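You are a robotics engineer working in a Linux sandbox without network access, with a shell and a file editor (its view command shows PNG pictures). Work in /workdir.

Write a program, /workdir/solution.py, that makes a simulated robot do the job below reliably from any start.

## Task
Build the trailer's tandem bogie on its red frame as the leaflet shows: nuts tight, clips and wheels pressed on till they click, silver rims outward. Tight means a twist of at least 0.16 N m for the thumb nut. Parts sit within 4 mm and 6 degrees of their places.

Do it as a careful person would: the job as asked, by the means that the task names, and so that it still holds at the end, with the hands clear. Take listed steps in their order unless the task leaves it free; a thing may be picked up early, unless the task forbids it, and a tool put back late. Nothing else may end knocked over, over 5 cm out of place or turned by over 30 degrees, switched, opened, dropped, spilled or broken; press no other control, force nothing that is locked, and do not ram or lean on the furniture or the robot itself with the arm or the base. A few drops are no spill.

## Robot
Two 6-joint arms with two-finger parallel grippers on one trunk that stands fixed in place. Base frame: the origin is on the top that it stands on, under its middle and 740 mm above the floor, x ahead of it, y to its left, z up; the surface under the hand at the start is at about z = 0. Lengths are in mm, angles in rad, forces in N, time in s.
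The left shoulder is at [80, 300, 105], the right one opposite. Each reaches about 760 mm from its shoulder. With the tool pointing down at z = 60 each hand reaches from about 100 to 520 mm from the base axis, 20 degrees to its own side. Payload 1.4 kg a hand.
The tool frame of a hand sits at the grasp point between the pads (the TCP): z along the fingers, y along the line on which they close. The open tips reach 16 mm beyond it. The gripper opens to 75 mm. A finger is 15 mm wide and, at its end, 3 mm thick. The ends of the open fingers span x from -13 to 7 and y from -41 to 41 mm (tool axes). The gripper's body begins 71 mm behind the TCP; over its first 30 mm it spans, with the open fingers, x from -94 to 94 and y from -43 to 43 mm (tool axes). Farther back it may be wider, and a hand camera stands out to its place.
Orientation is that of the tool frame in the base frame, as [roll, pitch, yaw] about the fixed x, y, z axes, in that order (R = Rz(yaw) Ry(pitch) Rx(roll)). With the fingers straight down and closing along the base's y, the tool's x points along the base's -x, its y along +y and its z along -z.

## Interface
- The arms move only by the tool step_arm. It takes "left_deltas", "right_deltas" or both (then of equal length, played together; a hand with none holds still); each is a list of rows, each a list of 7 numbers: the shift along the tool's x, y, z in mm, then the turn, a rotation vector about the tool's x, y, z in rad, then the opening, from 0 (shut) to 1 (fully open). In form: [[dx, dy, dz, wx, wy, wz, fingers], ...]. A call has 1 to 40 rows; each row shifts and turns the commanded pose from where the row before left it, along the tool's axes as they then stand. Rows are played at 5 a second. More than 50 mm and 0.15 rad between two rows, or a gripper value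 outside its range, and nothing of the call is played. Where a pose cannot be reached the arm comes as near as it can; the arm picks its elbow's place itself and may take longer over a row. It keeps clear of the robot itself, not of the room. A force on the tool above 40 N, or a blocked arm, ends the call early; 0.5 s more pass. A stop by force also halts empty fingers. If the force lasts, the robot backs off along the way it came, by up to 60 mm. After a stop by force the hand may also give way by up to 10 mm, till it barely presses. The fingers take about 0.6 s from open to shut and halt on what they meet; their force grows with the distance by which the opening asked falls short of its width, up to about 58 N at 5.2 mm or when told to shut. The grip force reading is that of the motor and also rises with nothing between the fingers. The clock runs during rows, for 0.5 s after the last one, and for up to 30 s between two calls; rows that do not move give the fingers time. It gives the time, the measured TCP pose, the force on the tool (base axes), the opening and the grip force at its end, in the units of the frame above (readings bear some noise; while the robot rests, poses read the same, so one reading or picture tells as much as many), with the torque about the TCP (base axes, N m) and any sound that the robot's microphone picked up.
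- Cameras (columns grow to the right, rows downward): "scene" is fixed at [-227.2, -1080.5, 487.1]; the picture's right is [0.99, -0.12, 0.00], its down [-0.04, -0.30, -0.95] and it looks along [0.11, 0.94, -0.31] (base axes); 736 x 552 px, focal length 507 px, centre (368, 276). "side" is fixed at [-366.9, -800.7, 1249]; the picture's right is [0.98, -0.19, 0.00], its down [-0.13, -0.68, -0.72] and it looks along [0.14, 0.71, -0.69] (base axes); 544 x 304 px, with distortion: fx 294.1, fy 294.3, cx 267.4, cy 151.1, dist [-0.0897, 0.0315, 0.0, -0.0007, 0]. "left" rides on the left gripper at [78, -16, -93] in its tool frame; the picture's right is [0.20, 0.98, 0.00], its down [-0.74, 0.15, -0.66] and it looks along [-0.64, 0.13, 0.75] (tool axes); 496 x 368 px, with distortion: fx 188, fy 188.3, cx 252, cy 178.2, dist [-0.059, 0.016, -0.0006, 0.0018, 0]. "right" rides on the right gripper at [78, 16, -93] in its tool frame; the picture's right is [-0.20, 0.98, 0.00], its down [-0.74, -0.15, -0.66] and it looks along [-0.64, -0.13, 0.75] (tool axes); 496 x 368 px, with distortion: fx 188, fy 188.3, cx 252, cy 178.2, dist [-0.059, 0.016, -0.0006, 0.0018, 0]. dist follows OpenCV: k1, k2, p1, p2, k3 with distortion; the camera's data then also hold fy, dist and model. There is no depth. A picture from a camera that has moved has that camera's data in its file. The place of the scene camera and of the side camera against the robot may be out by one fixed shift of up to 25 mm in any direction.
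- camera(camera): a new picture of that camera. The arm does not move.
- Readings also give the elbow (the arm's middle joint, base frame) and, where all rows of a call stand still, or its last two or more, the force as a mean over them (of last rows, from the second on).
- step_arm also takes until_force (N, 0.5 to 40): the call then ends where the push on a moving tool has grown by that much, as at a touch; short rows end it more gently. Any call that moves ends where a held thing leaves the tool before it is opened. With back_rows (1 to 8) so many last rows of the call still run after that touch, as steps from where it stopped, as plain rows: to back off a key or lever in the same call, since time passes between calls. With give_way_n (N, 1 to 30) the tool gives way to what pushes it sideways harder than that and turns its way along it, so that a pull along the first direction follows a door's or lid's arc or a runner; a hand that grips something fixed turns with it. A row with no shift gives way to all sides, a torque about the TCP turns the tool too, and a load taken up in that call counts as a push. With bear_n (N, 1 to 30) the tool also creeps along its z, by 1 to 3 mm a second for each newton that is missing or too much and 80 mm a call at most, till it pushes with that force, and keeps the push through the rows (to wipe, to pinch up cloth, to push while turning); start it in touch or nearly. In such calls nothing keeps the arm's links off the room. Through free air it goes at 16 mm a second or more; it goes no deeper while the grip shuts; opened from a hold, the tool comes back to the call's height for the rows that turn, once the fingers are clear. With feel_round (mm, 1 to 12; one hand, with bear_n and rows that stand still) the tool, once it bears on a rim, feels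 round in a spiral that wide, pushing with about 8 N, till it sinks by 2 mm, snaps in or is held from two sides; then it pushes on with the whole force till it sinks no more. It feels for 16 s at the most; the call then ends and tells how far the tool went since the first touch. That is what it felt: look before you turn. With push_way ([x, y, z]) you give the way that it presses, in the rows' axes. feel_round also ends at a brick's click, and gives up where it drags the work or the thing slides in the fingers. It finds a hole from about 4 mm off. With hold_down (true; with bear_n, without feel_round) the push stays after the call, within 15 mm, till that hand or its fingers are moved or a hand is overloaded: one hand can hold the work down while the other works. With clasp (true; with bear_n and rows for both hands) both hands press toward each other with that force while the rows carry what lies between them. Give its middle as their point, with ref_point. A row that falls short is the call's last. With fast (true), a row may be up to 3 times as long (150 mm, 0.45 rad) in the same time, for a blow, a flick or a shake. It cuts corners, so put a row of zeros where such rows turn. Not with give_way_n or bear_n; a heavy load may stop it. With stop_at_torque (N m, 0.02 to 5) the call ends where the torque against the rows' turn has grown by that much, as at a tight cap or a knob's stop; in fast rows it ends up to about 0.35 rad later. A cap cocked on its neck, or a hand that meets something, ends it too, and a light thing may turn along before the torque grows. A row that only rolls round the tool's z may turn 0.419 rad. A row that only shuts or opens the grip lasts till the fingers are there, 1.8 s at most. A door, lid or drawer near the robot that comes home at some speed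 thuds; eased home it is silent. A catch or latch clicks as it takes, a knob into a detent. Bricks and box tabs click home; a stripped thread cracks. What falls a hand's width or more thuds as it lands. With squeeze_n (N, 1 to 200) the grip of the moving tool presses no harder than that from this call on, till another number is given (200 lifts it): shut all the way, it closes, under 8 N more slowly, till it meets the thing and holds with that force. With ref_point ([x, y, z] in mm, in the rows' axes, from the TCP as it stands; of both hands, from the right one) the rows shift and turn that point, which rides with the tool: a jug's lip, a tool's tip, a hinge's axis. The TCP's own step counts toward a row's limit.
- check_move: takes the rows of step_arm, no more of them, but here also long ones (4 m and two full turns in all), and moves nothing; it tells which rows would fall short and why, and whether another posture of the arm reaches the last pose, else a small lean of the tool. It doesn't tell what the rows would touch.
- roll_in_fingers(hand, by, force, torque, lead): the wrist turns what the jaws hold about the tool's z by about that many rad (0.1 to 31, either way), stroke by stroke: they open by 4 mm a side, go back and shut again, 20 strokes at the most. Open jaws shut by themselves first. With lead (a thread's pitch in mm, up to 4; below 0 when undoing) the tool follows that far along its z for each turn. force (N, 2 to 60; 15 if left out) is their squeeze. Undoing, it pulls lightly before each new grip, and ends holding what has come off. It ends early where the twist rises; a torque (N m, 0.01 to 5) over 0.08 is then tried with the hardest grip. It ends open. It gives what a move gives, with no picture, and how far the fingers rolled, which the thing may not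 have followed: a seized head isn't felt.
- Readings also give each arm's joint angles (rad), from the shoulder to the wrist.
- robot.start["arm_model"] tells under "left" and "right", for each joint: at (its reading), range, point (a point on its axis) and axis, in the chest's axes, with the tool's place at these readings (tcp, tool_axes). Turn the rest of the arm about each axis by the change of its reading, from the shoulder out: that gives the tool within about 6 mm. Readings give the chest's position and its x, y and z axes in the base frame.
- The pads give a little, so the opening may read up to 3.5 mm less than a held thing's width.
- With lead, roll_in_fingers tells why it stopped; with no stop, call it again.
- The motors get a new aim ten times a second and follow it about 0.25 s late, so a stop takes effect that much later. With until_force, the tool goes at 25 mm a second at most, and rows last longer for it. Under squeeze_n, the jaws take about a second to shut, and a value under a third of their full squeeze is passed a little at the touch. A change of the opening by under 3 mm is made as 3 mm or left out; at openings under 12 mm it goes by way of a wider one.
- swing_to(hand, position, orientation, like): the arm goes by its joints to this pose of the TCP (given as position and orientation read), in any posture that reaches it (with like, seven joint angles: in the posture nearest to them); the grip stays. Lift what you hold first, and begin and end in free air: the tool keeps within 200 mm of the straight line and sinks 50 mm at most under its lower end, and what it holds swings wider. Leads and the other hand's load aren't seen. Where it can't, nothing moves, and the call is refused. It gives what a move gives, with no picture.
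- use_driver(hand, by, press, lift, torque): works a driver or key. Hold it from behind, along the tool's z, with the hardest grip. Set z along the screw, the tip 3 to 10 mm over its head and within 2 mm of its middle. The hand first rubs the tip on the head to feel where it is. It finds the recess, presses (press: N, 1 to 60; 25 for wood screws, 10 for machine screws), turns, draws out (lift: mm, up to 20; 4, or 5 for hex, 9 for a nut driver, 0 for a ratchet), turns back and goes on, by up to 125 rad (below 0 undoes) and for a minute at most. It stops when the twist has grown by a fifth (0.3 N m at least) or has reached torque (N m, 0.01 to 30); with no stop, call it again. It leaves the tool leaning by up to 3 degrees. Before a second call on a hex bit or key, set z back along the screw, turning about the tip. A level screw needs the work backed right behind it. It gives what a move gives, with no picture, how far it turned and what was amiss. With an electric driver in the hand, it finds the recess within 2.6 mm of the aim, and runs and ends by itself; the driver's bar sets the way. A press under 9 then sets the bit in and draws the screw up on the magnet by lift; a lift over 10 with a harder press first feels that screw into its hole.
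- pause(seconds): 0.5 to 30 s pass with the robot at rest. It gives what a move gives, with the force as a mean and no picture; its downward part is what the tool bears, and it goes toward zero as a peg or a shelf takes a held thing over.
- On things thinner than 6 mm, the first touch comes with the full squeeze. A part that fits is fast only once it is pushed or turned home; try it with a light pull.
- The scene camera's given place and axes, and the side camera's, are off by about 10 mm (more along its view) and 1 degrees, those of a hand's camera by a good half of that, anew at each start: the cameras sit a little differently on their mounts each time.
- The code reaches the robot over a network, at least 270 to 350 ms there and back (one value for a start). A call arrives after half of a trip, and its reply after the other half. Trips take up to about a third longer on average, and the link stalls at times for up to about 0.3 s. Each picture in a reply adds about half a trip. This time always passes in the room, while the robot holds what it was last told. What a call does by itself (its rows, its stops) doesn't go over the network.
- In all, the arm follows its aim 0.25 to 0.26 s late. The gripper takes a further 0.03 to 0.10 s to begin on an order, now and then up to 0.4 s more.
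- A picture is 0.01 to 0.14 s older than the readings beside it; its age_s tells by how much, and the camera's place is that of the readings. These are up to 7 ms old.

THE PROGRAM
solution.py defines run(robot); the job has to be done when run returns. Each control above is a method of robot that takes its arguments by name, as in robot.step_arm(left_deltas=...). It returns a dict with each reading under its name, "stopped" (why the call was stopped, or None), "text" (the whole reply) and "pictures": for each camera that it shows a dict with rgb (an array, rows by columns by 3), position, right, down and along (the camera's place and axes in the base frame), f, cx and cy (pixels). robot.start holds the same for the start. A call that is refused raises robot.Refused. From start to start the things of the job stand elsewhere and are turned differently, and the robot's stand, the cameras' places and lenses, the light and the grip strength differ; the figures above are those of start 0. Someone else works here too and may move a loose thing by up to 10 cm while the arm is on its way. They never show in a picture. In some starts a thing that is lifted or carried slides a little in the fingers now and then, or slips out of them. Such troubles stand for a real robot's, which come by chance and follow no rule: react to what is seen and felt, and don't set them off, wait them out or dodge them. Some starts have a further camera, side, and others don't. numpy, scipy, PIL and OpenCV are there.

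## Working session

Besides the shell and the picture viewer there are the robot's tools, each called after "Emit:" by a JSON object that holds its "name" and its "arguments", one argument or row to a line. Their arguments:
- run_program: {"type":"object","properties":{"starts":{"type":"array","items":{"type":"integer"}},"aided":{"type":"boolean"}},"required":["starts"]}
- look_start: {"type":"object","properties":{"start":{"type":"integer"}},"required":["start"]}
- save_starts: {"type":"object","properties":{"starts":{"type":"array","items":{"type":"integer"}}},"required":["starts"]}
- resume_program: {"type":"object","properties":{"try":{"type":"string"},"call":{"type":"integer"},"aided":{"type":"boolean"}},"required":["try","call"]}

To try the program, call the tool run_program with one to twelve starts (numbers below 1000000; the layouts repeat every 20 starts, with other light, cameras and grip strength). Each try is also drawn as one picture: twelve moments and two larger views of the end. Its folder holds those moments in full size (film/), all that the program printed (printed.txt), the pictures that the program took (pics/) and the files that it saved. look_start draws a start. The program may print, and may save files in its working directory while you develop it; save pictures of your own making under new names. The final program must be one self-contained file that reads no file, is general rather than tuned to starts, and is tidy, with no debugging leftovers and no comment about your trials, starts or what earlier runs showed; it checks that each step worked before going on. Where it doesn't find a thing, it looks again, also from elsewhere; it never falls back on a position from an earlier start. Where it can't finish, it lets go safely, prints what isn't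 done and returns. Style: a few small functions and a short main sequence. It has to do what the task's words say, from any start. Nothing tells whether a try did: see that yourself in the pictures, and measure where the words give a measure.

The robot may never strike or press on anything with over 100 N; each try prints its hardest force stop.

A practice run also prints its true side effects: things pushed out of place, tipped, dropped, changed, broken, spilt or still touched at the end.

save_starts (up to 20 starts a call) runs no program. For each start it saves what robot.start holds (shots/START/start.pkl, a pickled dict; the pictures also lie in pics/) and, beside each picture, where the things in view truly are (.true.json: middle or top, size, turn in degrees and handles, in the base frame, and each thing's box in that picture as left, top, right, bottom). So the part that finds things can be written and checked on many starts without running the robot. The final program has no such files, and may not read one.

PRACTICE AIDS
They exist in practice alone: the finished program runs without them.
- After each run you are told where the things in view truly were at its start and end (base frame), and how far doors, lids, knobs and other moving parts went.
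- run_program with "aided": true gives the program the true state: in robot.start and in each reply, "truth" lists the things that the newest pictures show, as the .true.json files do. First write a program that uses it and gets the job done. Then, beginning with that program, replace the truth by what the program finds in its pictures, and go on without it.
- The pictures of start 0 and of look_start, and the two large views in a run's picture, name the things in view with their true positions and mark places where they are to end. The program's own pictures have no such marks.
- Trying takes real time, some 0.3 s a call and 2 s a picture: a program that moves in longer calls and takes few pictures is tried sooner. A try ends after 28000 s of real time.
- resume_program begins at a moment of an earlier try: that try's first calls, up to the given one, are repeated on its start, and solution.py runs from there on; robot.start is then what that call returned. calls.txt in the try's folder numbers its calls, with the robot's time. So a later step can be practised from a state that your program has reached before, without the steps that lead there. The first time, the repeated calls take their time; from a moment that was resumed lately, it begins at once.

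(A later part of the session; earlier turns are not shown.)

```bash
cd /workdir; cat src/i_planning.py src/h_bench.py
```

```text
# ---------------------------------------------------------------- choosing grips

DOWN = turn(Y, np.pi)
RELAY, HOPELESS = 12, 60
Grip = namedtuple("Grip", "width mounts slant")
STROKE_STEP = 7.5 * DEG
WEDGE = shift([21, 0, -9]) @ DOWN @ shift(-TIP)
TOPPLES = {-2: 3, -1: .7, 0: 0, 1: .7, 2: 3}


def hand_costs(bench, arm, room, tools, widths, play):
    """What it costs to grip or let go at a row of tool poses, and the poses, raised where the fingers need it."""
    cost, tools = arm.strain(tools), tools.copy()
    for other, T in bench.shunned:
        alike = (length(place(tools) - place(T)) < 25) & ((tools[:, :3, :3] * T[:3, :3]).sum((1, 2)) > 2.93)
        cost += 8 * (alike & (other is arm))
    k = np.isfinite(cost)
    lift, crowding = room.crowding(tools[k], np.broadcast_to(widths, cost.shape)[k])
    cost[k] += np.where(lift <= play, crowding + lift / 3, np.inf)
    tools[k, 2, 3] += lift
    return cost, tools


def grip_costs(bench, arm, room, kind, poses, grips, widths, usable, play):
    """For each pose of a part and each grip: the cost and the tool pose of the best way that its symmetry allows."""
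    sunk = shift(np.outer(bottom(kind.shape, poses).clip(None, 0), Z))[:, None, None]
    tools = (inv(sunk) @ poses[:, None, None])[:, None] @ kind.symmetries[:, None, None] @ grips
    cost = np.full(tools.shape[:-2], np.inf)
    k = usable & (tools[..., 2, 2] < -.35) & (abs(tools[..., 2, 1]) < .72)
    cost[k], tools[k] = hand_costs(bench, arm, room, tools[k], np.broadcast_to(widths[:, None], k.shape)[k], play)
    cost += 25 * tools[..., 2, 1] ** 2
    best = cost.argmin(1)[:, None]
    return np.take_along_axis(cost, best, 1)[:, 0], sunk @ np.take_along_axis(tools, best[..., None, None], 1)[:, 0]


def seat_costs(bench, arm, room, kind, seats, grips, widths, usable):
    """The same for mounting a part, which has to come to its seat from the right side."""
    poses = bench.frame @ kind.seats[seats]
    cost, tools = grip_costs(bench, arm, room, kind, poses, grips, widths, usable, kind.play[1] - 2)
    for k, pose in enumerate(poses):
        away = shift(entry(kind, pose))
        cost[k] += arm.strain(away @ tools[k], 10) * (1 if kind is CLIP else .5)
        cost[k] += (2 - above(room.near, apply(away @ pose, kind.shape.skin(400)[0])).min()).clip(0) * 2
    return cost, tools


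def entry(kind, seat):
    """From a seat to where a part begins its way onto it."""
    return kind.entry * (seat[:3, 2] if kind is WHEEL else Z)


def free_spots(taken, radius):
    """Bare places on the table, well apart, the roomiest and most central first."""
    gaps = cv2.distanceTransform((taken == 0).astype(np.uint8), cv2.DIST_L2, 5)
    points = box(np.arange(170, 480, 10), np.arange(-360, 361, 10), [0])
    gap = gaps[tuple((points[:, :2] - MAP_CORNER).astype(int).T)]
    order = np.argsort(length(points - 270 * X) / 2 - gap.clip(0, radius + 30) * 3)
    spots = []
    for point in points[order][gap[order] > 25]:
        if len(spots) < 10 and all(length(point - other) > 65 for other in spots):
            spots.append(point)
    return spots


class Plan:
    """What each grip on a kind of part still costs on its way to each free seat, if need be by way of the table."""

    def __init__(self, bench, kind):
        self.bench, self.kind, self.seats = bench, kind, bench.free_seats(kind)
        self.stops = np.zeros((0, 4, 4))
        self.onward = self.mount_costs(self.seats, [])
        if bench.margin and (self.onward.min((1, 2, 3)) > HOPELESS - RELAY - 5).any():
            raise NoRoom(f"no room to put the {kind.name} on")

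    def mount_costs(self, seats, taken):
        """The costs by seat, arm, grip and approach, with some further seats taken."""
        bench, kind = self.bench, self.kind
        things = bench.things(*bench.loose(kind)) + [(kind.shape, bench.frame @ kind.seats[k]) for k in taken]
        room, mounting = Room(bench.terrain, things), kind.usable & (np.arange(len(kind.grips)) < 2)[:, None]
        return np.stack([seat_costs(bench, arm, room, kind, seats, kind.grips, kind.widths, mounting)[0]
                         for arm in bench.arms], 1)

    def urgency(self):
        """How much dearer each seat gets if it is left till last."""
        last = [self.mount_costs([k], set(self.seats) - {k}).min() for k in self.seats]
        return (np.minimum(last, HOPELESS) - self.onward.min((1, 2, 3))).clip(0, 30)

    def pick_costs(self, arm, room, poses):
        kind = self.kind
        return grip_costs(self.bench, arm, room, kind, poses, kind.grips, kind.widths, kind.usable, kind.play[0])

    def add_stops(self):
        """Allows for setting the part down, and gripping it anew."""
        kind, room, stops, risks = self.kind, self.bench.room(), [], []
        seats = self.bench.frame @ kind.seats[self.seats]
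        taken = np.maximum(room.wide, widened(stamp([(kind.shape, shift(entry(kind, T)) @ T) for T in seats]), 25))
        for spot, (k, rest) in itertools.product(free_spots(taken, kind.shape.radius), enumerate(kind.rests)):
            flat = kind.round and abs(rest[2, 2]) > .9
            poses = lying(*spot[:2], np.arange(0, 360, 360 if flat else 20) * DEG) @ levelled(kind, rest)
            poses = poses[(above(taken, apply(poses, kind.shape.skin(400)[0]) * [1, 1, 0]) == 0).all(1)]
            stops.append(poses)
            risks += [RELAY + (0 if k == 0 else 20 if kind.round else 4)] * len(poses)
        if risks:
            picks = np.stack([np.concatenate([self.pick_costs(arm, room, poses)[0] for poses in stops if len(poses)])
                              for arm in self.bench.arms], 1)
            drops = np.min([np.roll(picks, k, -1) + cost for k, cost in self.topples().items()], 0)
            for _ in range(3):
                self.values = (picks + self.onward[:, None]).min((2, 3, 4)) + risks
                self.onward = np.minimum(self.onward, (drops + self.values[..., None, None, None]).min(1))
            self.stops = np.concatenate(stops)

    def topples(self):
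        """By how many steps of approach a part may be let go aslant, and at what cost."""
        return {0: 0} if self.kind in (WHEEL, AXLE) else TOPPLES


def choose_pick(bench, kind):
    """The part, arm, tool pose and grip of the best next pick; the last two are None where there is no grip."""
    plan, parts = Plan(bench, kind), bench.loose(kind)
    picks = [[plan.pick_costs(arm, bench.room(part), part.pose[None]) for arm in bench.arms] for part in parts]
    costs = np.array([[cost[0] + (arm is not bench.busy) * .3 for (cost, _), arm in zip(row, bench.arms)]
                      for row in picks])
    entries = np.array([place(T) + entry(kind, T) for T in bench.frame @ kind.seats[plan.seats]])
    near = np.array([length(entries - place(part.pose)) < 2.6 * kind.shape.radius for part in parts])
    delay = 6 * (near.sum(0) - near) - plan.urgency()
    for widen in (plan.add_stops, None):
        totals = (costs[:, None] + plan.onward).clip(0, HOPELESS)
        best = totals.min((2, 3, 4))
        p, s = min(zip(*linear_sum_assignment(best)), key=lambda pair: best[pair] + delay[pair])
        if best[p, s] < RELAY + 5 or not widen:
            break
        widen()
    log("choose", kind.name, best.round(1).tolist(), "stops", len(plan.stops), delay[p].round(), p, plan.seats[s])  #D
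    part, (a, g, k) = parts[p], np.unravel_index(totals[p, s].argmin(), totals.shape[2:])
    part.bound, cost = plan.seats[s], costs[p, a, g, k] if best[p, s] < HOPELESS else np.inf
    options = [(cost - 4, bench.arms[a], picks[p][a][1][0, g, k], Grip(kind.widths[g], g < 2, 0))]
    cost, *pick = min(options + (awkward_picks(bench, part) if cost > 15 else []), key=lambda option: option[0])
    log("picking", round(options[0][0] + 4, 1), round(cost, 1), cost != options[0][0], pick[2])  #D
    return part, *(pick if cost < HOPELESS else (bench.nearest_arm(place(part.pose)), None, None))


def awkward_picks(bench, part):
    """Costs, arms, tool poses and grips for a part that offers no proper grip.

    They are a little off the usual ones, or aslant, which will do to lay the part down elsewhere."""
    kind, room, options = part.kind, bench.room(part), []
    offsets = [(T, 0) for s in (-1, 1) for T in (shift(4 * s * X), turn(Y, 3 * s * DEG))]
    offsets += [(turn(X, slant), slant) for slant in np.array([-45, -30, -15, 15, 30, 45]) * DEG]
    for arm, (offset, slant) in itertools.product(bench.arms, offsets):
        grips, widths = kind.grips @ shift(PAD) @ offset @ shift(-PAD), kind.widths + 5 * bool(slant)
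        cost, tools = grip_costs(bench, arm, room, kind, part.pose[None], grips, widths, kind.usable, 5)
        _, g, k = np.unravel_index(cost.argmin(), cost.shape)
        grasp = Grip(widths[g], g < 2 and not slant, slant)
        options.append((cost[0, g, k] + 5 * abs(slant) + g // 2 * 2, arm, tools[0, g, k], grasp))
    return options


def choose_drop(bench, arm):
    """Where the held part goes: its seat and the tool pose there, or None and a tool pose over the table."""
    part, grip, width = arm.part, inv(arm.held), np.array([arm.grasp.width])
    kind, room = part.kind, bench.room()
    mounts = arm.grasp.mounts and kind is bench.unfinished()[0]
    direct, tool = seat_costs(bench, arm, room, kind, [part.bound], grip[None, None], width, mounts)
    if direct.item() < RELAY + 5:
        return part.bound, tool[0, 0, 0]
    plan = Plan(bench, kind)
    plan.add_stops()
    if len(plan.stops):
        steps, extra = np.array(list(plan.topples().items())).T
        grips = grip @ shift(PAD) @ turn(Y, steps * 2 * np.pi / APPROACHES) @ shift(-PAD)
        cost, tools = grip_costs(bench, arm, room, kind, plan.stops, grips[None], width, True, 8)
        cost = cost[:, 0] + extra + plan.values[plan.seats.index(part.bound), :, None].clip(0, HOPELESS)
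        n, k = np.unravel_index(cost.argmin(), cost.shape)
        log("drop", round(direct.item(), 1), round(cost[n, k], 1), show(plan.stops[n]), steps[k])  #D
        if cost[n, k] < direct.item():
            return None, tools[n, 0, k]
    if np.isinf(direct.item()):
        raise NoRoom(f"no place for the {kind.name}")
    return part.bound, tool[0, 0, 0]


def choose_tipping(bench, wheel):
    """An arm, its tool pose beside a flat wheel, and the tool poses that tip the wheel upright over a free spot."""
    plan, room, options = Plan(bench, WHEEL), bench.room(wheel), []
    plan.add_stops()
    around, angles = turn(Z, np.arange(0, 360, 10) * DEG), np.linspace(0, 84, 13) * DEG
    heights = 43 * np.sin(angles) + 13 * np.cos(angles) + 6 + 16 * ramp(angles, 60 * DEG, 84 * DEG)
    spots = shift(place(plan.stops[plan.stops[:, 2, 2] > .9]) * [1, 1, 0])
    paths = (spots[:, None] @ around).reshape(-1, 1, 4, 4) @ shift(np.outer(heights, Z)) @ turn(Y, -angles) @ WEDGE
    tight = (7 - above(room.wide, apply(paths, BODY_POINTS)).min((1, 2))).clip(0)
    tools = wheel.pose @ (SAME if wheel.pose[2, 2] > 0 else FLIP) @ around @ shift(9 * X) @ WEDGE
    for arm in bench.arms if len(paths) else ():
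        first = hand_costs(bench, arm, room, tools, WIDEST - 9, 0)[0]
        first += hand_costs(bench, arm, room, tools @ shift(13 * X), WIDEST - 9, 0)[0]
        then = arm.strain(paths).max(1) + 2 * tight
        options.append((first.min() + then.min(), arm, tools[first.argmin()], paths[then.argmin()]))
    cost, *best = min(options, key=lambda option: option[0], default=[np.inf])
    log("tipping", round(cost, 1), len(spots), *([show(best[1]), show(best[2][-1])] if best else []))  #D
    if cost > HOPELESS:
        raise NoRoom("no room to stand the wheel up")
    return best


def viewpoint(bench, arm, point, radius, wanted, earlier):
    """A tool pose from which the camera sees a point well: from about a wanted side, and not as before."""
    room = bench.room()
    yaw, tilt, gap = box(np.arange(0, 360, 15) * DEG, np.arange(-45, 46, 15) * DEG, (0, 25, 60, 110)).T
    tools = shift(point) @ turn(Z, yaw) @ DOWN @ turn(Y, tilt) @ shift(-np.outer(gap + 45 + .6 * radius, Z) - 10 * X)
    cost, tools = hand_costs(bench, arm, room, shift(-12 * Z) @ tools, WIDEST - CLEARANCE, 0)
    tools = shift(12 * Z) @ tools
    sights = unit(place(tools @ arm.mount) - point)
    rays = point + sights[:, None] * np.arange(radius + 10, 150, 5)[:, None]
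    cost = cost + gap / 25 - 8 * sights @ wanted + 5 * (above(room.known, rays) < 0).any(1)
    cost += 15 * ramp(above(room.berth, apply(tools, BODY_POINTS)).min(1), 15, -10)
    for view in earlier:
        cost += 8 * ramp(sights @ unit(place(view.pose) - point), .7, 1)
    if np.isinf(cost.min()):
        raise NoRoom("no view of it")
    return tools[cost.argmin()]


def choose_stroke(bench, nut):
    """The arm and the tool poses for the longest easy clockwise stroke on a nut."""
    room, options = bench.room(nut), []
    for arm, tilt in itertools.product(bench.arms, np.arange(-40, 41, 10) * DEG):
        tools = shift(place(nut.pose)) @ turn(Z, -np.arange(96) * STROKE_STEP) @ DOWN @ turn(Y, tilt) @ shift(-PAD)
        cost, _ = hand_costs(bench, arm, room, tools, NUT.widths[0], 0)
        good = (cost[1:] < 6.5) & (cost[:-1] < 6.5) & (abs(np.diff(arm.joints(tools), axis=0)).max(1) < .5)
        for first in range(48):
            steps = min(np.argmin(np.r_[good[first:], False]), 28)
            stroke = slice(first, first + steps + 1)
            merit = np.log(steps + 1e-3) * 3 - cost[stroke].mean() - 4 * abs(tilt) - .3 * (arm is not bench.busy)
            options.append((merit, steps, arm, tools[stroke]))
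    _, steps, arm, tools = max(options, key=lambda option: option[0])
    log("stroke", arm.side, steps, round(_, 1), show(tools[0]))  #D
    if steps < 3:
        raise NoRoom("no room to turn the nut")
    return arm, tools


def cheapest(bench, room, tools, width, extra):
    """The best arm and tool pose of several, the pose given from the frame."""
    costs = np.array([hand_costs(bench, arm, room, tools, width, 0)[0] + extra + (arm is not bench.busy)
                      for arm in bench.arms])
    a, k = np.unravel_index(costs.argmin(), costs.shape)
    log("cheapest", bench.arms[a].side, round(costs.min(), 1), show(tools[k]))  #D
    if np.isinf(costs.min()):
        raise NoRoom("no room for the hand")
    return bench.arms[a], inv(bench.frame) @ tools[k]


def choose_press(bench, clip):
    """The arm and tool pose that have the shut fingertips over a clip, and the soft wrist right above them.

    Fingers whose backs face the brake drum keep off it."""
    yaw, tilt = box(np.arange(0, 360, 15) * DEG, np.arange(-29, -4, 4) * DEG).T
    tools = turn(Z, yaw) @ DOWN @ turn(Y, tilt) @ shift(-TIP)
    outward = bench.frame[:3, 0] * np.sign(CLIP.seats[clip.seat, 0, 3])
    facing = ramp(-tools[:, :3, 0] @ outward, -.2, .6)
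    tools = shift(place(clip.pose) + 12 * Z - 3 * np.outer(facing, outward)) @ tools
    return cheapest(bench, bench.room(clip), tools, 0, 25 * abs(tilt + (13 + 6 * facing) * DEG) + 15 * facing)


def choose_pinch(bench, wheel):
    """The arm and tool pose that have one finger outside a wheel and the other behind the spring, beside the axle."""
    flip, tilt, aside = box((0, np.pi), np.arange(-50, 51, 5) * DEG, (13.2, 15, 17)).T
    middle = wheel.pose @ shift(-15.5 * Z) @ turn(X, np.pi / 2) @ turn(Z, flip)
    tools = middle @ turn(Y, tilt) @ shift(-np.outer(aside, X) - 9 * Z)
    return cheapest(bench, bench.room(), tools, WIDEST - CLEARANCE, aside / 2 + 3 * abs(tilt))


def choose_site(bench):
    """A pose of the frame near its own that leaves the wheels a free way on to the axles; None if its own does."""
    moves = box(np.arange(-44, 45, 4), np.arange(-44, 45, 4), np.arange(-10, 11, 5) * DEG)
    moves = moves[(abs(length(moves[:, :2]) - 29) < 14) | ~moves.any(1)]
    sites = nudge(bench.frame, moves @ np.eye(6)[[0, 1, 5]]).astype(np.float32)
    ways = [shift(k * entry(WHEEL, T)) @ T for T in WHEEL.seats for k in (0, .5, 1)]
    wheels = apply(sites, np.concatenate([apply(T, WHEEL.shape.skin(400)[0]) for T in ways]))
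    plate = apply(sites, box(np.linspace(-55, 55, 23), np.linspace(-125, 125, 51), [0]))
    others = np.maximum(bench.terrain, stamp(bench.things()[1:]))
    cost = length(moves[:, :2]) / 50 + 4 * abs(moves[:, 2]) + 3.2 * moves.any(1)
    cost += 14 * ramp(apply(sites, place(np.array(ways)))[..., 0].max(1), 505, 605)
    for margin, toll in (0, 4), (4, 2), (9, 1):
        cost += toll * ramp(-above(widened(bench.terrain, margin), wheels).min(1), -2, 4)
        cost += toll * ramp((above(widened(others, margin), plate) < 0).sum(1), 0, 4)
    log("site", round(cost[~moves.any(1)][0], 1), round(cost.min(), 1), moves[cost.argmin()] / [1, 1, DEG])  #D
    return sites[cost.argmin()].astype(float) if moves[cost.argmin()].any() else None


def choose_hold(bench, site):
    """The arm and tool pose that grip the frame's middle cross member, and can take it to a site."""
    flip, tilt, aside = box((0, np.pi), np.arange(-45, 21, 5) * DEG, np.arange(-12, 13, 4)).T
    grips = turn(Z, flip) @ DOWN @ shift(np.outer(aside, X) - 18 * Z) @ turn(Y, tilt) @ shift(-PAD)
    extra = np.min([arm.strain(site @ grips) for arm in bench.arms], 0) + abs(aside) / 8
    return cheapest(bench, bench.room(), bench.frame @ grips, 14, extra)
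# ---------------------------------------------------------------- what is known of the table

SURVEY = np.array([[20, -20, 110, 80, -5, -10], [45, 25, 65, 75, 0, -80], [45, -15, 115, 80, 30, -110],
                   [-20, -30, 120, 65, 0, -80], [-35, -5, 95, 80, 0, -85], [-25, 5, 90, 75, -10, 65],
                   [-40, -15, 85, 80, -45, 90], [-45, 5, 105, 80, -55, 100], [-15, 15, 90, 70, -45, 90],
                   [25, 0, 110, 55, -35, 100], [35, 20, 75, 75, -10, 100]]) * DEG
PARK = np.array([-70, -20, 112, 80, 0, 0]) * DEG


def mirrored(arm, q):
    """The right arm's joint angles as they are for this arm."""
    return q * [-arm.sign, 1, 1, 1, -arm.sign, -arm.sign]


def retire(arm):
    """Parks an arm that is high over the table."""
    with suppress(Trouble):
        arm.follow(mirrored(arm, np.array([SURVEY[0], PARK])))


def shaken(by):
    """The survey's joint angles, changed at random by up to some degrees."""
    return SURVEY + RNG.uniform(-by, by, SURVEY.shape) * [1, 0, 0, 0, 0, 1] * DEG


def survey(arm, angles):
    """Pictures of the arm's half of the table, the first three with open fingers."""
    views = []
    arm.wake()
    for k, q in enumerate(angles):
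        arm.fingers = WIDEST * (1 if k < 3 else .5 if k < 4 else 0)
        with suppress(Trouble):
            arm.follow([mirrored(arm, q)])
        views.append(arm.look())
    retire(arm)
    return views


class Bench:
    """The arms, the frame, the parts and the heights of everything else."""

    def __init__(self, robot):
        self.arms = Arm(robot, "left"), Arm(robot, "right")
        self.parts, self.homes, self.shunned, self.mistaken, self.suspects = [], [], [], [], []
        self.frame = self.terrain = self.busy = self.last_seen = None
        self.step, self.frame_sought, self.standard, self.margin = 0, -2, SURE, 6

    def look_over(self):
        retire(self.arms[1])
        self.take_in([view for arm in self.arms for view in survey(arm, shaken(4 * (self.step > 1)))])

    def take_in(self, views):
        """Calibrates the arms by the frame, then better by the parts as well, and finds everything."""
        for arm in self.arms:
            measure_fingers(arm, [view for view in views if view.arm is arm])
        marks = [(FRAME, find_frame(views))]
        self.frame = calibrate(self.arms, views, marks, (doubts(20, 4), doubts(6, 1), doubts(0, 0)))[0]
        self.take_stock(views, (AXLE, SPRING, CLIP, NUT))
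        marks = self.things(*[part for part in self.parts if part.kind is WHEEL or part.quality < SURE])
        self.frame = calibrate(self.arms, views, marks, (doubts(3, 1), doubts(0, 0)))[0]
        self.take_stock(views, 2 * (WHEEL, AXLE, SPRING, CLIP, NUT, WASHER))
        self.terrain = carve(views)
        self.forget(self.things())
        open_up(self.terrain)
        cradles = [(CRADLE, lying(*wheel.pose[:2, 3], heading(wheel.pose[:, 2]))) for wheel in self.loose(WHEEL)]
        self.terrain = np.maximum(self.terrain, stamp(cradles))
        for part in self.parts:  #D
            log("found", part.kind.name, show(part.pose), round(part.quality, 2), round(part.silver, 2))  #D

    def take_stock(self, views, kinds):
        """Finds the cradled wheels, and then the parts of some kinds."""
        self.parts = []
        for pair in find_parts(PAIR, views, self.things(), 2):
            middle = shift(CRADLE_FLOOR * Z) @ levelled(PAIR, pair.pose)
            self.parts += [Part(WHEEL, middle @ shift(z * Z), pair.quality + .1) for z in CRADLED]
            log("pair", show(pair.pose), round(pair.quality, 2))  #D
        for kind in kinds:
            self.search(kind, views)

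    def forget(self, things):
        """Takes known things and their shadows out of the terrain."""
        for shape, T in things:
            shadow = widened(stamp([(shape, T)]), 20 if shape is WHEEL.shape else 14 if shape is FRAME else 7)
            self.terrain[(shadow > 0) & np.isin(self.terrain, LEVELS)] = 0

    def trim(self):
        """Gives up a little of the margin that tall things have in the terrain."""
        if self.margin:
            self.terrain = np.where(self.terrain > 40, cv2.erode(self.terrain, np.ones((5, 5))), self.terrain)
            self.margin -= 2

    def things(self, *but):
        carried = [arm.part for arm in self.arms] + list(but)
        return [(FRAME, self.frame)] + [(part.kind.shape, part.pose) for part in self.parts if part not in carried]

    def room(self, *but):
        return Room(self.terrain, self.things(*but))

    def near(self, point, but=None):
        """The known things that may hide something near a point."""
        return [(shape, T) for shape, T in self.things(but) if length(place(T) - point) < shape.radius + 90]

    def bogie(self):
        """The frame with the parts that are known to sit on it."""
        return Assembly([(FRAME, SAME)] + [(p.kind.shape, p.kind.seats[p.seat]) for p in self.parts if p.checked])

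    def unfinished(self):
        return [kind for kind in KINDS if sum(p.kind is kind and p.checked for p in self.parts) < len(kind.seats)]

    def loose(self, kind):
        return [part for part in self.parts if part.kind is kind and part.seat is None]

    def free_seats(self, kind):
        return [k for k in range(len(kind.seats)) if not any(p.kind is kind and p.seat == k for p in self.parts)]

    def seat_under(self, part):
        """The free seat that a loose part lies on, if any."""
        kind, bounds = part.kind, (9, 9, 32) if part.kind is WHEEL else 20
        offsets = place(inv(self.frame @ kind.seats) @ part.pose)
        return next((k for k in self.free_seats(kind) if length(offsets[k] / bounds) < 1), None)

    def search(self, kind, views, fallen=False):
        """Adds as many of the missing parts of a kind as the views show; surer ones oust doubtful ones.

        A fallen part may lie on the bogie, or be back where it was taken from."""
        doubtful = [part for part in self.parts if part.quality < SURE]
        wanted = len(kind.seats) - sum(part.kind is kind and part not in doubtful for part in self.parts)
        perches = [(FRAME, self.frame)] if fallen else []
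        found = find_parts(kind, views, self.things(*doubtful) + self.mistaken, wanted, perches) if wanted else []
        if fallen:
            seats = [] if self.loose(kind) else self.frame @ kind.seats[self.free_seats(kind)]
            found += self.look_at(kind, [*seats, *(T for other, T in self.homes if other is kind)], views)
        for part in found:
            part.pose = turned_to(kind, part.pose, Z)
        kept = distinct(found + doubtful, [], 0)
        spare = [part for part in kept if part.kind is kind][wanted:]
        self.parts = [part for part in self.parts if part not in doubtful]
        self.parts += [part for part in kept if part not in spare]
        for part in self.loose(WHEEL):
            if not part.silver:
                turn_silver_up(part, views, self.near(place(part.pose), part))

    def look_at(self, kind, poses, views):
        """The parts of a kind that are in about these poses."""
        found = []
        for T in poses:
            seeing = views_of(place(T), views, [], 6)
            found += [refit(Part(kind, T), seeing, self.near(place(T)))] if len(seeing) > 1 else []
            log("likely", kind.name, show(T), len(seeing), [(show(p.pose), round(p.quality, 2)) for p in found[-1:]])  #D
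            found = [part for part in found if part.quality > SURE and part.pose[2, 3] > T[2, 3] - 8]
        return distinct(found, [(part.kind.shape, part.pose) for part in self.parts if part.kind is kind], 0)

    def nearest_arm(self, point):
        return min(self.arms, key=lambda arm: length(place(arm.base) - point))

    def use(self, arm):
        """Parks the other arm."""
        if arm is self.busy:
            return
        if self.busy:
            room = self.room()
            self.busy.rise(room)
            self.busy.follow(self.busy.route(room, mirrored(self.busy, PARK)))
        if arm:
            arm.wake()
        self.busy = arm

    def put(self, part, seat, fast):
        part.seat, part.pose, part.tries, part.fast = seat, self.frame @ part.kind.seats[seat], 0, fast

    def move_frame(self, T):
        self.frame = T
        for part in self.parts:
            if part.seat is not None:
                part.pose = T @ part.kind.seats[part.seat]
```

```bash
cd /workdir; cat src/g_motion.py; cat dev/debug.py; cat dev/build.py; cat dev/ed.py
```

```text
# ---------------------------------------------------------------- moving

STIFFNESS = np.array([80, 80, 80, 10, 10, 10]) * 1000
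PLAY = np.array([.25, .72, .6, .5, .47, .36]) * DEG
PARKED = np.array([[60, -300, 0], [40, -230, 360]])
POLE = (0 * Z, np.array([-84, 0, 400]), 43), (0 * Z, 42 * Z, 78)
HAND_CORNERS = np.array([(x, y * s, z) for x, y, z in ((-77, 44, -68), (-2, 51, -76), (0, 43, 0), (-44, 0, -172))
                         for s in (-1, 1)])
SWELL = .2, .4, .55, .7, .8, .9, 1, 1, 1, 1, .7, .4, .15, 0
RISES = np.array([0, 2, 6, 12, 20, 30, 45, 60, 80, 100, 125])


def subdivided(path):
    """The joint angles along a path, near enough to one another for a row each."""
    out = [path[:1]]
    for a, b in zip(path, path[1:]):
        poses = forward(np.linspace(a, b, 9))
        steps = 8 * untwist(inv(poses[:-1]) @ poses[1:])
        rows = max(length(steps[:, :3]).max() / 35, length(steps[:, 3:]).max() / .14, abs(b - a).max() / .14)
        out.append(np.linspace(a, b, int(rows) + 2)[1:])
    return np.concatenate(out)


class Arm(Mechanism):
    """One arm of the robot. Friction leaves each joint behind its aim, so the aim leads by the joint's play."""

    def __init__(self, robot, side):
        super().__init__(side)
        self.robot, self.fingers, self.sounds, self.play = robot, WIDEST, "", PLAY
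        self.part = self.held = self.taken = self.grasp = self.popped = None
        self.note(robot.start)
        self.aim = self.read

    @property
    def pose(self):
        return self.tool(self.q)

    def note(self, reply):
        self.read, self.q = self.read_joints(reply)
        self.opening, self.force = self.readings(reply, "opening", "force")
        self.torque, = self.readings(reply, "wrist_torque")  #D
        self.listen(reply)

    def listen(self, reply):
        """Gathers the sounds; a pop that isn't from pulling at a clip is noted with the hand's place."""
        heard = str(reply.get("heard", ""))
        self.sounds += heard
        if "pop" in heard and not (self.part and self.part.kind is CLIP):
            self.popped = place(self.pose)

    def command(self, aims, **options):
        """Takes the motors' aim through these joint angles."""
        aims = np.clip(aims, LOWER + .015, UPPER - .015)
        poses = forward(subdivided(np.array([self.aim, *aims])))
        rows = np.c_[untwist(inv(poses[:-1]) @ poses[1:]), np.full(len(poses) - 1, self.fingers / WIDEST)]
        for k in range(0, len(rows), 40):
            try:
                reply = self.robot.step_arm(**{self.side + "_deltas": rows[k:k + 40].tolist()}, **options)
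            except self.robot.Refused as refusal:
                raise Trouble(refusal)
            self.note(reply)
            if reply["stopped"] or "out of reach" in reply["text"] or "now the measured" in reply["text"]:
                self.aim_here(reply)
                raise Trouble(reply["stopped"]) if reply["stopped"] else Short("the arm fell short")
        self.aim = aims[-1]

    def aim_here(self, reply):
        """After a stop the motors' aim isn't known, so it is set to where the arm stands."""
        self.aim = self.read
        position, orientation, like = self.readings(reply, "position", "orientation", "joint angles")
        with suppress(self.robot.Refused):
            self.note(self.robot.swing_to(hand=self.side, position=position, orientation=orientation, like=like))
        log("resync", difference(forward(self.read), forward(self.aim))[:3], leeway(self.read) / DEG)  #D

    def wake(self):
        """A stop of the other arm changes this one's aim too, so it is set anew after a rest."""
        reply = self.robot.pause(seconds=.5)
        self.note(reply)
        log("wake", self.side, difference(forward(self.read), forward(self.aim))[:3])  #D
        self.aim_here(reply)

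    def follow(self, path, **options):
        """Takes the joints through these angles, and learns their play from those that end on the move."""
        lead, aims = self.aim - self.read, []
        for before, q in zip([self.q, *path], path):
            way = np.sign(q - before)
            sag = lead - lead.clip(-1.3 * self.play, 1.3 * self.play)
            moving = sag + way * np.maximum(way * (lead - sag), .75 * self.play)
            lead = np.where(abs(q - before) > .07 * DEG, moving, sag + .7 * (lead - sag))
            aims.append(q + self.read - self.q + lead)
        raw = self.aim, self.read  #D
        self.command(aims, **options)
        log("raw", self.side, len(path), *[(v / DEG).round(3).tolist() for v in (*raw, self.aim, self.read, path[-1] - self.q)], level=5)  #D
        play = (way * (self.aim - self.read)).clip(0, 3 * PLAY)
        self.play = self.play + .08 * (play - self.play) * (way * (self.q - before) > .6 * DEG)
        log("play", self.side, (self.play / DEG).round(2).tolist(), np.where(way * (self.q - before) > .6 * DEG, way * (self.aim - self.read) / DEG, np.nan).round(2).tolist(), way, level=4)  #D

    def relax(self):
        """Stops pressing."""
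        self.command(np.linspace(self.aim, self.read, 4)[1:])

    def grip(self, opening, squeeze=200):
        self.fingers = min(opening, WIDEST)
        self.command([self.aim], squeeze_n=squeeze)

    def look(self):
        reply = self.robot.camera(camera=self.side)
        self.listen(reply)
        keep_picture(self, reply)  #D
        return View(self, reply["pictures"][self.side], self.q, self.opening)

    def solved(self, T):
        q = self.joints(T)
        if (leeway(q) < 0).any():
            raise Trouble("a pose is out of reach")
        return q

    def settle(self, T, within=.8, tries=6):
        """Corrects till the pads are where a tool pose puts them."""
        misses = [np.zeros(3)] * 2
        for _ in range(tries):
            miss = difference(self.pose @ shift(PAD), T @ shift(PAD))
            misses.append(miss[:3])
            if length(miss[:3]) < within and length(miss[3:]) < within * DEG:
                break
            gaps = misses[-3:] @ unit(miss[:3])
            if gaps.min() > max(8, .7 * gaps[0]):
                raise Trouble("the hand is held up")
            with suppress(Short):
                self.follow([self.solved(T)])
        log("settle", _, miss[:3], miss[3:] / DEG, level=2)  #D

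    def creep(self, T, way, step):
        """Goes straight along a direction to a tool pose, by small steps till it stalls; returns what is left."""
        left, limit = [np.inf] * 3 + [(place(T) - place(self.pose)) @ way], min(way @ self.force, 0) - 17
        while left[-1] > .7 and left[-1] < left[-4] - 1 and way @ self.force > limit:
            with suppress(Short):
                self.follow([self.solved(shift(-way * max(left[-1] - step, 0)) @ T)])
            left.append((place(T) - place(self.pose)) @ way)
            log("creep", round(left[-1], 1), difference(self.pose, T)[:3] + way * left[-1], self.force, level=3)  #D
        return left[-1]

    def draws(self, T, way, far):
        """Draws the hand gently back from a tool pose, along a way; returns whether it came, or is caught."""
        return any(self.creep(shift(way * (far + more)) @ T, way, 3 + more) <= 3 + more for more in (0, 5))

    def press(self, force, point):
        """Pushes with a point of the tool by a force that grows, stays a while and goes again."""
        rates = place((self.tool(self.q + np.eye(6) * 1e-4) - self.pose) @ shift(point)) * 1e4
        self.command(self.read + np.outer(SWELL, rates @ force / STIFFNESS))

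    def folding(self, q):
        """The cost of the hand's coming near its own arm, the parked one or the camera's pole, or over its shoulder."""
        poses = [self.base @ T for T in chain(q + self.errors[:6])]
        points = apply(poses[-1], np.r_[HAND_CORNERS, [place(self.mount) - 21 * Z]])
        shoulder, elbow = place(poses[1])[..., None, :], place(poses[2])[..., None, :]
        rods = [(shoulder, elbow, 66), (shoulder * [1, 1, 0], shoulder - 35 * Z, 87),
                (*PARKED * [1, self.sign, 1], 90), *POLE]
        gap = np.min([to_segment(points, a, b) - radius for a, b, radius in rods], 0).min(-1)
        tucked = ramp(q[..., 2], 120 * DEG, 126 * DEG) * ramp(q[..., 3], 72 * DEG, 79 * DEG)
        outward = place(inv(poses[0]) @ poses[4])[..., 0]
        return ((12 - gap).clip(0) / 4) ** 2 + 8 * tucked + (130 - outward).clip(0)

    def strain(self, tools, rise=30):
        """What it costs to take these tool poses and to rise from them; infinite out of reach."""
        q = self.joints(tools)
        margin = np.minimum(leeway(q), leeway(self.joints(shift(rise * Z) @ tools)))
        cost = 4 * ramp(margin, 18 * DEG, 3 * DEG) ** 2 + 6 * (1 + tools[..., 2, 2]) + self.folding(q)
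        return np.where(margin > 3 * DEG, cost + 4 * ramp(-self.sign * tools[..., 1, 3], 60, 260), np.inf)

    def extent(self):
        """Points on the hand and on what it holds, in the tool frame."""
        load = [apply(self.held, self.part.kind.shape.skin(150)[0])] if self.part else []
        fingers = finger_points(max(self.opening, self.fingers))[::2]
        return np.concatenate([fingers, BODY_POINTS, *load]).astype(np.float32)

    def riser(self, room, T):
        """The joint angles straight up from a tool pose, till the hand is clear or the arm reaches no higher."""
        needed = 20 - above(room.berth, apply(T, self.extent())).min()
        q = self.joints(shift(RISES[:np.searchsorted(RISES, needed) + 1, None] * Z) @ T)
        return q[np.cumprod(leeway(q) > 2 * DEG) > 0]

    def route_costs(self, room, corners):
        """What it costs to go from corner to corner by the joints: for the length, and for coming near to things."""
        q = np.hstack([np.linspace(corners[:, k], corners[:, k + 1], n, axis=1) for k, n in enumerate((9, 26, 9))])
        points = apply(self.tool(q).astype(np.float32), self.extent())
        near, wide, berth = ((24 - above(heights, points).min(-1)).clip(0, 60)
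                             for heights in (room.near, room.wide, room.berth))
        risk = (near ** 2 + wide ** 2) / 20 + berth / 2 + 3 * self.folding(q)
        strides = length(np.diff(points[:, :, ::20], axis=1)).max(-1)
        return ((risk[:, 1:] + risk[:, :-1]) * strides).sum(1) / 400 + abs(np.diff(corners, axis=1)).sum((1, 2)) / 2

    def route(self, room, end):
        """A way by the joints, bent as far as the room asks."""
        corners = np.linspace(self.q, end, 7)[[0, 1, 5, 6]]
        upward = -abs(RNG.standard_normal((48, 2, 6))) * [0, 1, 1, 1, 0, 0]
        for bends in (upward, *RNG.standard_normal((4, 48, 2, 6)) * [[[[.6]]], [[[.4]]], [[[.3]]], [[[.2]]]]):
            tries = corners + np.pad(bends * np.linspace(0, .5, 48)[:, None, None], ((0, 0), (1, 1), (0, 0)))
            tries[:, 1:3] = tries[:, 1:3].clip(LOWER + .06, UPPER - .06)
            corners = tries[self.route_costs(room, tries).argmin()]
        log("route", round(self.route_costs(room, corners[None])[0], 1), level=2)  #D
        return corners[1:]

    def rise(self, room):
        path = self.riser(room, self.pose)[1:]
        if len(path):
            self.follow(path)

    def travel(self, room, T, opening=None):
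        """Goes straight up, over everything, and straight down to a tool pose."""
        self.solved(T)
        self.rise(room)
        self.fingers = self.fingers if opening is None else min(opening, WIDEST)
        down = np.r_[[self.joints(T)], self.riser(room, T)[1:]][::-1]
        self.follow([*self.route(room, down[0]), down[0], *down])
        log("arrived", round(length(place(self.pose) - place(T))), level=2)  #D
        if length(place(self.pose) - place(T)) > 28:
            raise Trouble("the hand is held up")


import resource, os, pickle, time, json, traceback
np.set_printoptions(precision=1, suppress=True, linewidth=200)
LEVEL = 1
CALLS = [0]
LOGFILE = [None]
PICS = [0]
CONFIG = json.load(open("/workdir/dev/config.json"))


def log(*a, level=1):
    a = [np.round(x, 2).tolist() if isinstance(x, (list, float)) and x and not isinstance(x, list) else x for x in a]
    if LOGFILE[0] is not None:
        print(f"[{CALLS[0]}]" + "." * (level - 1), *a, file=LOGFILE[0], flush=True)
    elif level <= LEVEL:
        print(*a)


def show(T):
    return f"({T[0, 3]:.1f},{T[1, 3]:.1f},{T[2, 3]:.1f} yaw {np.degrees(np.arctan2(T[1, 0], T[0, 0])):.0f} z {T[:3, 2].round(2).tolist()})"


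def keep_picture(arm, reply):
    pic = dict(reply["pictures"][arm.side]); pic["rgb"] = cv2.imencode(".png", np.ascontiguousarray(pic["rgb"]))[1]
    b = BENCH[0]
    state = None if b is None else (b.frame, [(p.kind.name, p.pose, p.seat) for p in b.parts if p is not arm.part])
    pickle.dump(dict(call=CALLS[0], side=arm.side, pic=pic, q=arm.q, opening=arm.opening, errors=arm.errors, mount=arm.mount, wood=arm.wood[-30:],
                     held=(arm.part.kind.name, arm.held) if arm.part else None, state=state, truth=reply.get("truth")), open(f"v{CALLS[0]}.pkl", "wb"))


class Counting:
    def __init__(self, robot):
        self.robot, self.start, self.Refused = robot, robot.start, robot.Refused

    def __getattr__(self, name):
        def call(**kw):
            CALLS[0] += 1
            r = getattr(self.robot, name)(**kw)
            ex = [l for l in r["text"].split("\n") if l.strip() and not l.startswith(("left_", "right_", "t:", "chest", "head pan", "stops so far")) and "joints allow" not in l]
            if ex and name != "camera" or r.get("heard"): log("TEXT", " | ".join(ex)[:220])
            CLOCK[0] = r.get("t", CLOCK[0])
            return r
        return call


BENCH = [None]
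CLOCK = [0]
TROUBLES = [0]


def troubled():
    TROUBLES[0] += 1
    if TROUBLES[0] > CONFIG.get("troubles", 1e9): raise KeyboardInterrupt


class Saver(pickle.Pickler):
    def persistent_id(self, o):
        if isinstance(o, Counting): return "robot"
        if isinstance(o, Kind): return "K" + o.name
        if isinstance(o, Shape): return "S" + next(k.name for k in KINDS if k.shape is o)
        if isinstance(o, type) and o in (Bench, Arm, Part, Grip): return "C" + o.__name__
        if isinstance(o, Grip): return ("G", float(o.width), bool(o.mounts), float(o.slant))


def load_state(f, robot):
    class Loader(pickle.Unpickler):
        def persistent_load(self, i):
            if i == "robot": return robot
            if i[0] == "G": return Grip(*i[1:])
            if i[0] == "C": return globals()[i[1:]]
            k = next(k for k in KINDS if k.name == i[1:])
            return k if i[0] == "K" else k.shape
    return Loader(open(f, "rb")).load()


def checkpoint(bench, kind):
    BENCH[0] = bench
    log("checkpoint", kind.name, f"cpu {time.process_time():.0f} t {CLOCK[0]:.0f} at {time.strftime('%H:%M')} rss {resource.getrusage(0).ru_maxrss // 1024}")
    Saver(open(f"s{CALLS[0]}.pkl", "wb")).dump(bench)
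    if CONFIG.get("until") == kind.name or CALLS[0] - CONFIG.get("call", 0) > CONFIG.get("calls", 1e9): raise KeyboardInterrupt


plain_run = run if "run" in globals() else None


def run(robot):
    global Bench
    LOGFILE[0] = open("log.txt", "w")
    robot = Counting(robot)
    try:
        if CONFIG.get("try"):
            CALLS[0] = CONFIG["call"]
            bench = load_state(f"/workdir/runs/{CONFIG['try']}/s{CONFIG['call']}.pkl", robot)
            Bench.__new__ = lambda cls, robot: bench
            Bench.__init__ = lambda self, robot: None
        plain_run(robot)
    except KeyboardInterrupt:
        pass
    except Exception:
        log(traceback.format_exc()); print(traceback.format_exc()[-600:])
    print("cpu", round(time.process_time()), "calls", CALLS[0], "troubles", TROUBLES[0])


DROPPED = []
plain_deliver = deliver if "deliver" in globals() else None


def deliver(bench, arm):
    if not (CONFIG.get("flat") and arm.part.kind is WHEEL and len(bench.free_seats(WHEEL)) == 1 and not DROPPED):
        return plain_deliver(bench, arm)
    DROPPED.append(1); part = arm.part; room = bench.room()
    spots = np.array([s for s in free_spots(room.wide, 70) if s[1] * arm.sign > -60 and s[0] > 200][:4])
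    yaw, lean = box(np.arange(0, 360, 30) * DEG, (-35 * DEG, 35 * DEG)).T
    poses = (shift(spots + 52 * Z)[:, None] @ turn(Z, yaw) @ turn(X, lean) @ upright(WHEEL, ON_Y)).reshape(-1, 4, 4)
    tools = (poses[:, None] @ WHEEL.symmetries @ inv(arm.held)).reshape(-1, 4, 4)
    c = hand_costs(bench, arm, room, tools, 26, 0)[0] + np.where(tools[:, 2, 2] < -.7, 0, 99) + RNG.uniform(0, 3, len(tools))
    arm.travel(room, tools[c.argmin()]); part.pose = arm.pose @ arm.held; arm.grip(75); arm.command([arm.aim] * 4); log("FORCED DROP", show(part.pose))
    lose(bench, part)
import glob,sys,re
parts=[open(f).read().strip('\n') for f in sorted(glob.glob('/workdir/src/*.py'))]
txt='\n\n\n'.join(parts)+'\n'
clean=''.join(l for l in txt.splitlines(True) if not l.rstrip().endswith('#D'))
dbg=open('/workdir/dev/debug.py').read()
open('/workdir/dev/sol.py','w').write(txt+dbg)
if 'final' in sys.argv: open('/workdir/solution.py','w').write(clean)
if 'dev' in sys.argv: open('/workdir/solution.py','w').write(txt+dbg)
import re,glob
def path(f): return glob.glob(f'/workdir/src/{f[0]}_*.py')[0]
def sub(f,a,b):
    f=path(f); s=open(f).read(); assert s.count(a)==1,(f,s.count(a),a); open(f,'w').write(s.replace(a,b))
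def func(f,name,new):
    f=path(f); s=open(f).read(); m=re.search(rf'^( *)def {name}\(',s,re.M); assert m,name
    e=re.search(rf'\n\n(?: {{0,{len(m[1])}}}\S|\n)|\n*\Z',s[m.end():])
    open(f,'w').write(s[:m.start()]+new.rstrip('\n')+s[m.end()+e.start():])
```

```bash
cd /workdir/dev; for s in 100 101 102 103 104 105 107 108 109; do echo "$s: $(grep -c "didn't" ../runs/049_start$s/printed.txt) $(grep -o "^Step [0-9]*" ../runs/049_start$s/printed.txt | cut -c6- | tr '\n' ' ')"; done; cat config.json; grep -n "WHEEL\b" ../src/b_shapes.py | head -20; grep -n "CLEARANCE =\|WIDEST\b.*=\|^PAD\|^TIP\|, TIP" ../src/*.py | head
```

```text
100: 2 24 32 
101: 0 
102: 42 29 32 33 34 39 40 41 43 44 45 46 47 48 51 52 53 54 55 56 57 58 59 60 61 62 64 65 66 67 68 69 70 72 73 74 75 76 77 78 79 80 81 
103: 1 20 
104: 4 6 36 37 39 
105: 6 26 27 28 29 30 31 
107: 1 25 
108: 2 7 8 
109: 1 30 
{"troubles":16,"calls":2400,"flat":0}
223:WHEEL = Kind("wheel", wheel_shape(0), DARK, [((0, 25, 0), Z, 26)],
227:WHEEL.usable &= WHEEL.grips[..., 1, 2] < -.8
228:KINDS = SPRING, WASHER, NUT, AXLE, CLIP, WHEEL
230:PAIR = copy(WHEEL)
231:PAIR.shape, PAIR.rests = wheel_shape(*CRADLED), WHEEL.rests[:1]
../src/b_shapes.py:157:PAD, TIP = np.array([1, 0, 12]), np.array([7, 0, 16])
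../src/b_shapes.py:158:WIDEST = 75
../src/f_heights.py:6:CLEARANCE = 14
../src/j_steps.py:417:                arm.press(-force * Z, TIP)
```

```bash
cd /workdir; cat src/b_shapes.py | sed -n 95,231p
```

```text
                       for shape, T in self.members], 0)


def frame_shape():
    solids = [(box((-55, 55), (-125, 125), (0, 8)), GREY)]
    solids += [(box((-34, 34), (y - 5.9, y + 5.9), (8, 23.5)), RED) for y in (-105.5, 0, 105.5)]
    for x in (-34, 34):
        solids += [(box((x - 4.9, x + 4.9), (-115, 115), (8, 25.8)), RED),
                   (np.r_[box((x - 10, x + 10), (-34, 34), [25.8]), box((x - 10, x + 10), (-20, 20), [40])], RED),
                   (lathe((3, 40), (3, 69.2), sides=16) + x * X, ANY)]
        solids += [(box((x + 8 * s, x + 10 * s), (-20, 20), (40, 46.2)), RED) for s in (-1, 1)]
    return Shape(*solids)


def spring_shape():
    leaves = (27.5, -11, -7), (37, -7, -4), (48, -4, -1), (64, -1, 1)
    solids = [(box((-7, 7), (-y, y), z), DARK) for y, *z in leaves] + [(lathe((3.6, .9), (3.6, 1.05), sides=16), DARK)]
    for s in (-1, 1):
        solids.append((box((-7.3, 7.3), (24 * s, 27.5 * s), (-11, 1.3)), LIGHT))
        solids += [(np.r_[box((-7, 7), (5.75 * e, 8.25 * e), (1, 9)), box((-7, 7), (7.2 * e, 8.25 * e), [11.4])]
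                    + 52.4 * s * Y, LIGHT) for e in (-1, 1)]
    return Shape(*solids)


def ring_shape(radius, half, hole, side, face, mirror):
    solids = [(lathe((radius, .05 - half), (radius, half - .05)), side)]
    for s in (-1, 1):
        solids += [(lathe((radius, s * (half - .1)), (radius, s * half)), face),
                   (lathe((hole, s * (half - .1)), (hole, s * (half + .3)), sides=16), DARK)]
    return Shape(*solids, mirror=mirror)


def axle_shape():
    solids = [(box((-4.8, 4.8), (-4.8, 4.8), (-43, 43)), DARK)]
    for s in (-1, 1):
        solids += [(lathe((7, 43 * s), (16, 46 * s), (16, 59 * s)), LIGHT),
                   (lathe((3, 59 * s), (3, 86 * s), sides=12), GREY)]
    return Shape(*solids)


def clip_shape():
    legs = [(box((-7, 7), (9 * s, 12 * s), (-7.5, 4.5)), ORANGE) for s in (-1, 1)]
    return Shape((box((-7, 7), (-12, 12), (4.5, 7.5)), ORANGE), *legs)


def wheel_shape(*offsets):
    solids = [(lathe((32, -13), (40.6, -12.3), (43, -10), (43, 10), (40.6, 12.3), (32, 13), sides=40), DARK)]
    for s in (-1, 1):
        solids += [(lathe((21, 12 * s), (21, 13.3 * s)), ANY), (lathe((4, 12 * s), (4, 13.6 * s), sides=16), DARK)]
    shape = Shape(*[(corners + z * Z, paint) for z in offsets for corners, paint in solids])
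    grooves = lathe(*[(43, z + 5.1 * k) for z in offsets for k in (-1.5, -.5, .5, 1.5)], sides=135)
    out = grooves * [1, 1, 0] / 43
    shape.edges = np.r_[shape.edges, np.c_[grooves, 2 * np.cross(Z, out), out, out, np.full(len(out), GROOVE)]]
    return shape


FINGER_RINGS = (16, 7, -4.4, 0, 2.8), (-11, 7.1, -28.5, .8, 7.5), (-56, 7, -68, 3.75, 26.5)
FINGER = np.array([box(x, (inner, outer), [z]) for z, *x, inner, outer in FINGER_RINGS])
BODY_POINTS = np.concatenate([box(np.linspace(-94, 94, 9), np.linspace(-43, 43, 5), [-71]),
                              box([-102], (-20, 0, 20), [-58]),
                              box((-94, 100), (-40, -20, 0, 20, 40), [-115]),
                              lathe((40, -166), (40, -240), sides=8) - 44 * X])
PAD, TIP = np.array([1, 0, 12]), np.array([7, 0, 16])
WIDEST = 75


def finger_ring(z):
    """Points round a finger at some height. Its back counts as one straight slope."""
    inner, outer = (np.interp(-z, -FINGER[:, 0, 2], FINGER[:, k, 1]) for k in (0, 1))
    back = -4.4 - 1.17 * (16 - z)
    side = np.linspace(7, back, 5 if z > 15 else 3 if z > -15 else 5)
    return np.r_[box(side, [outer], [z]), box((7, back), [inner], [z]), [[back, (inner + outer) / 2, z]]]


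FINGER_POINTS = np.concatenate([box((-1.5, 1.3, 4.2), [0], [16]), *map(finger_ring, np.r_[16:-15:-4.5, -18:-57:-7.5])])


def finger_points(opening):
    """Points on both fingers in the tool frame, for each opening."""
    one = FINGER_POINTS + np.multiply.outer(opening, Y / 2)[..., None, :]
    return np.concatenate([one, one * [1, -1, 1]], -2)


@cache
def hand_shape(opening):
    """The fingers in the tool frame, with the edges that stand free of the gripper's body."""
    pieces = [np.concatenate(FINGER[k:k + 2]) + opening / 2 * Y for k in (0, 1)]
    shape = Shape(*[(piece * [1, s, 1], DARK) for piece in pieces for s in (-1, 1)])
    shape.edges = shape.edges[shape.edges[:, 2] > -42]
    return shape


class Kind:
    """One sort of part, about its own middle.

    A grip is (point between the pads, closing axis, width); the hand may come from any side of that axis,
    and the first grip is the one to mount it with. A part comes to its seat from "entry" mm away. "play" is how
    far the hand may stay above its planned height in picking, and how far the part may stop short of its seat."""

    def __init__(self, name, shape, paint, grips, seats, rests, flips, turns, entry, play):
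        self.name, self.shape, self.paint, self.entry, self.play = name, shape, paint, entry, play
        self.seats, self.rests, self.round = np.array(seats), np.array(rests), turns > 2
        self.symmetries = np.concatenate([turn(Z, np.arange(turns) * 2 * np.pi / turns) @ F for F in (SAME, *flips)])
        self.widths = np.array([width for *_, width in grips for _ in (1, -1)], float)
        around = turn(Y, np.arange(APPROACHES) * 2 * np.pi / APPROACHES) @ shift(-PAD)
        self.grips = np.array([shift(point) @ ONTO[np.argmax(axis)] @ side @ around
                               for point, axis, _ in grips for side in (SAME, turn(Z, np.pi))])
        fingers = apply(self.grips, finger_points(self.widths + 2)[:, None])
        self.usable = (shape.depth(fingers) < 0).all(-1)


SAME, FLIP, ON_X, ON_Y = np.eye(4), turn(X, np.pi), turn(Y, -np.pi / 2), turn(X, np.pi / 2)
ONTO = turn(Z, np.pi / 2), SAME, ON_Y
APPROACHES = 36
RAILS, AXLES, AXLE_HEIGHT = (-34, 34), (-52.4, 52.4), 57

FRAME = frame_shape()
SPRING = Kind("leaf spring", spring_shape(), DARK,
              [((0, 0, -3), X, 14), ((0, 0, -5), Z, 12)] + [((0, y, 10.7), Y, 16.5) for y in AXLES],
              [shift([x, 0, 51]) for x in RAILS], (SAME, ON_X, FLIP), [], 2, 38, (3, 9.5))
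WASHER = Kind("washer", ring_shape(9, 4, 3.5, ANY, LIGHT, True), LIGHT, [((0, 0, 0), Y, 18)],
              [shift([x, 0, 56]) for x in RAILS], (SAME, ON_Y), [FLIP], 24, 27, (4, 6))
NUT = Kind("thumb nut", ring_shape(12.5, 5.4, 3.3, BRASS, BRASS, False), BRASS, [((0, 0, 0), Y, 25)],
           [shift([x, 0, 65.5]) for x in RAILS], (SAME, ON_Y), [], 24, 18, (4, 6.8))
AXLE = Kind("axle", axle_shape(), DARK, [((0, 0, 0), X, 10)],
            [shift([0, y, AXLE_HEIGHT]) @ turn(Z, np.pi / 2) @ ON_Y for y in AXLES], [ON_Y], [FLIP], 4, 21, (4, 8.5))
CLIP = Kind("clip", clip_shape(), ORANGE, [((0, 0, 1), Y, 24), ((0, 0, 1), X, 14)],
            [shift([x, y, 60]) for x in RAILS for y in AXLES], (SAME, ON_X, ON_Y, FLIP), [], 2, 19, (4, 6))
WHEEL = Kind("wheel", wheel_shape(0), DARK, [((0, 25, 0), Z, 26)],
             [shift([72 * s, y, AXLE_HEIGHT]) @ turn(Z, s * np.pi / 2) @ ON_Y for s in (-1, 1) for y in AXLES],
             (ON_Y, SAME), [], 18, 40, (4, 8))
SPRING.usable[4:] &= apply(SPRING.grips[4:], FINGER_POINTS)[..., 2].min(-1) > 3.3
WHEEL.usable &= WHEEL.grips[..., 1, 2] < -.8
KINDS = SPRING, WASHER, NUT, AXLE, CLIP, WHEEL
CRADLE, CRADLED, CRADLE_FLOOR = Shape((box((-22, 22), (-40, 40), (0, 22)), ANY)), (-28.7, 28.7), 7
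PAIR = copy(WHEEL)
PAIR.shape, PAIR.rests = wheel_shape(*CRADLED), WHEEL.rests[:1]
```

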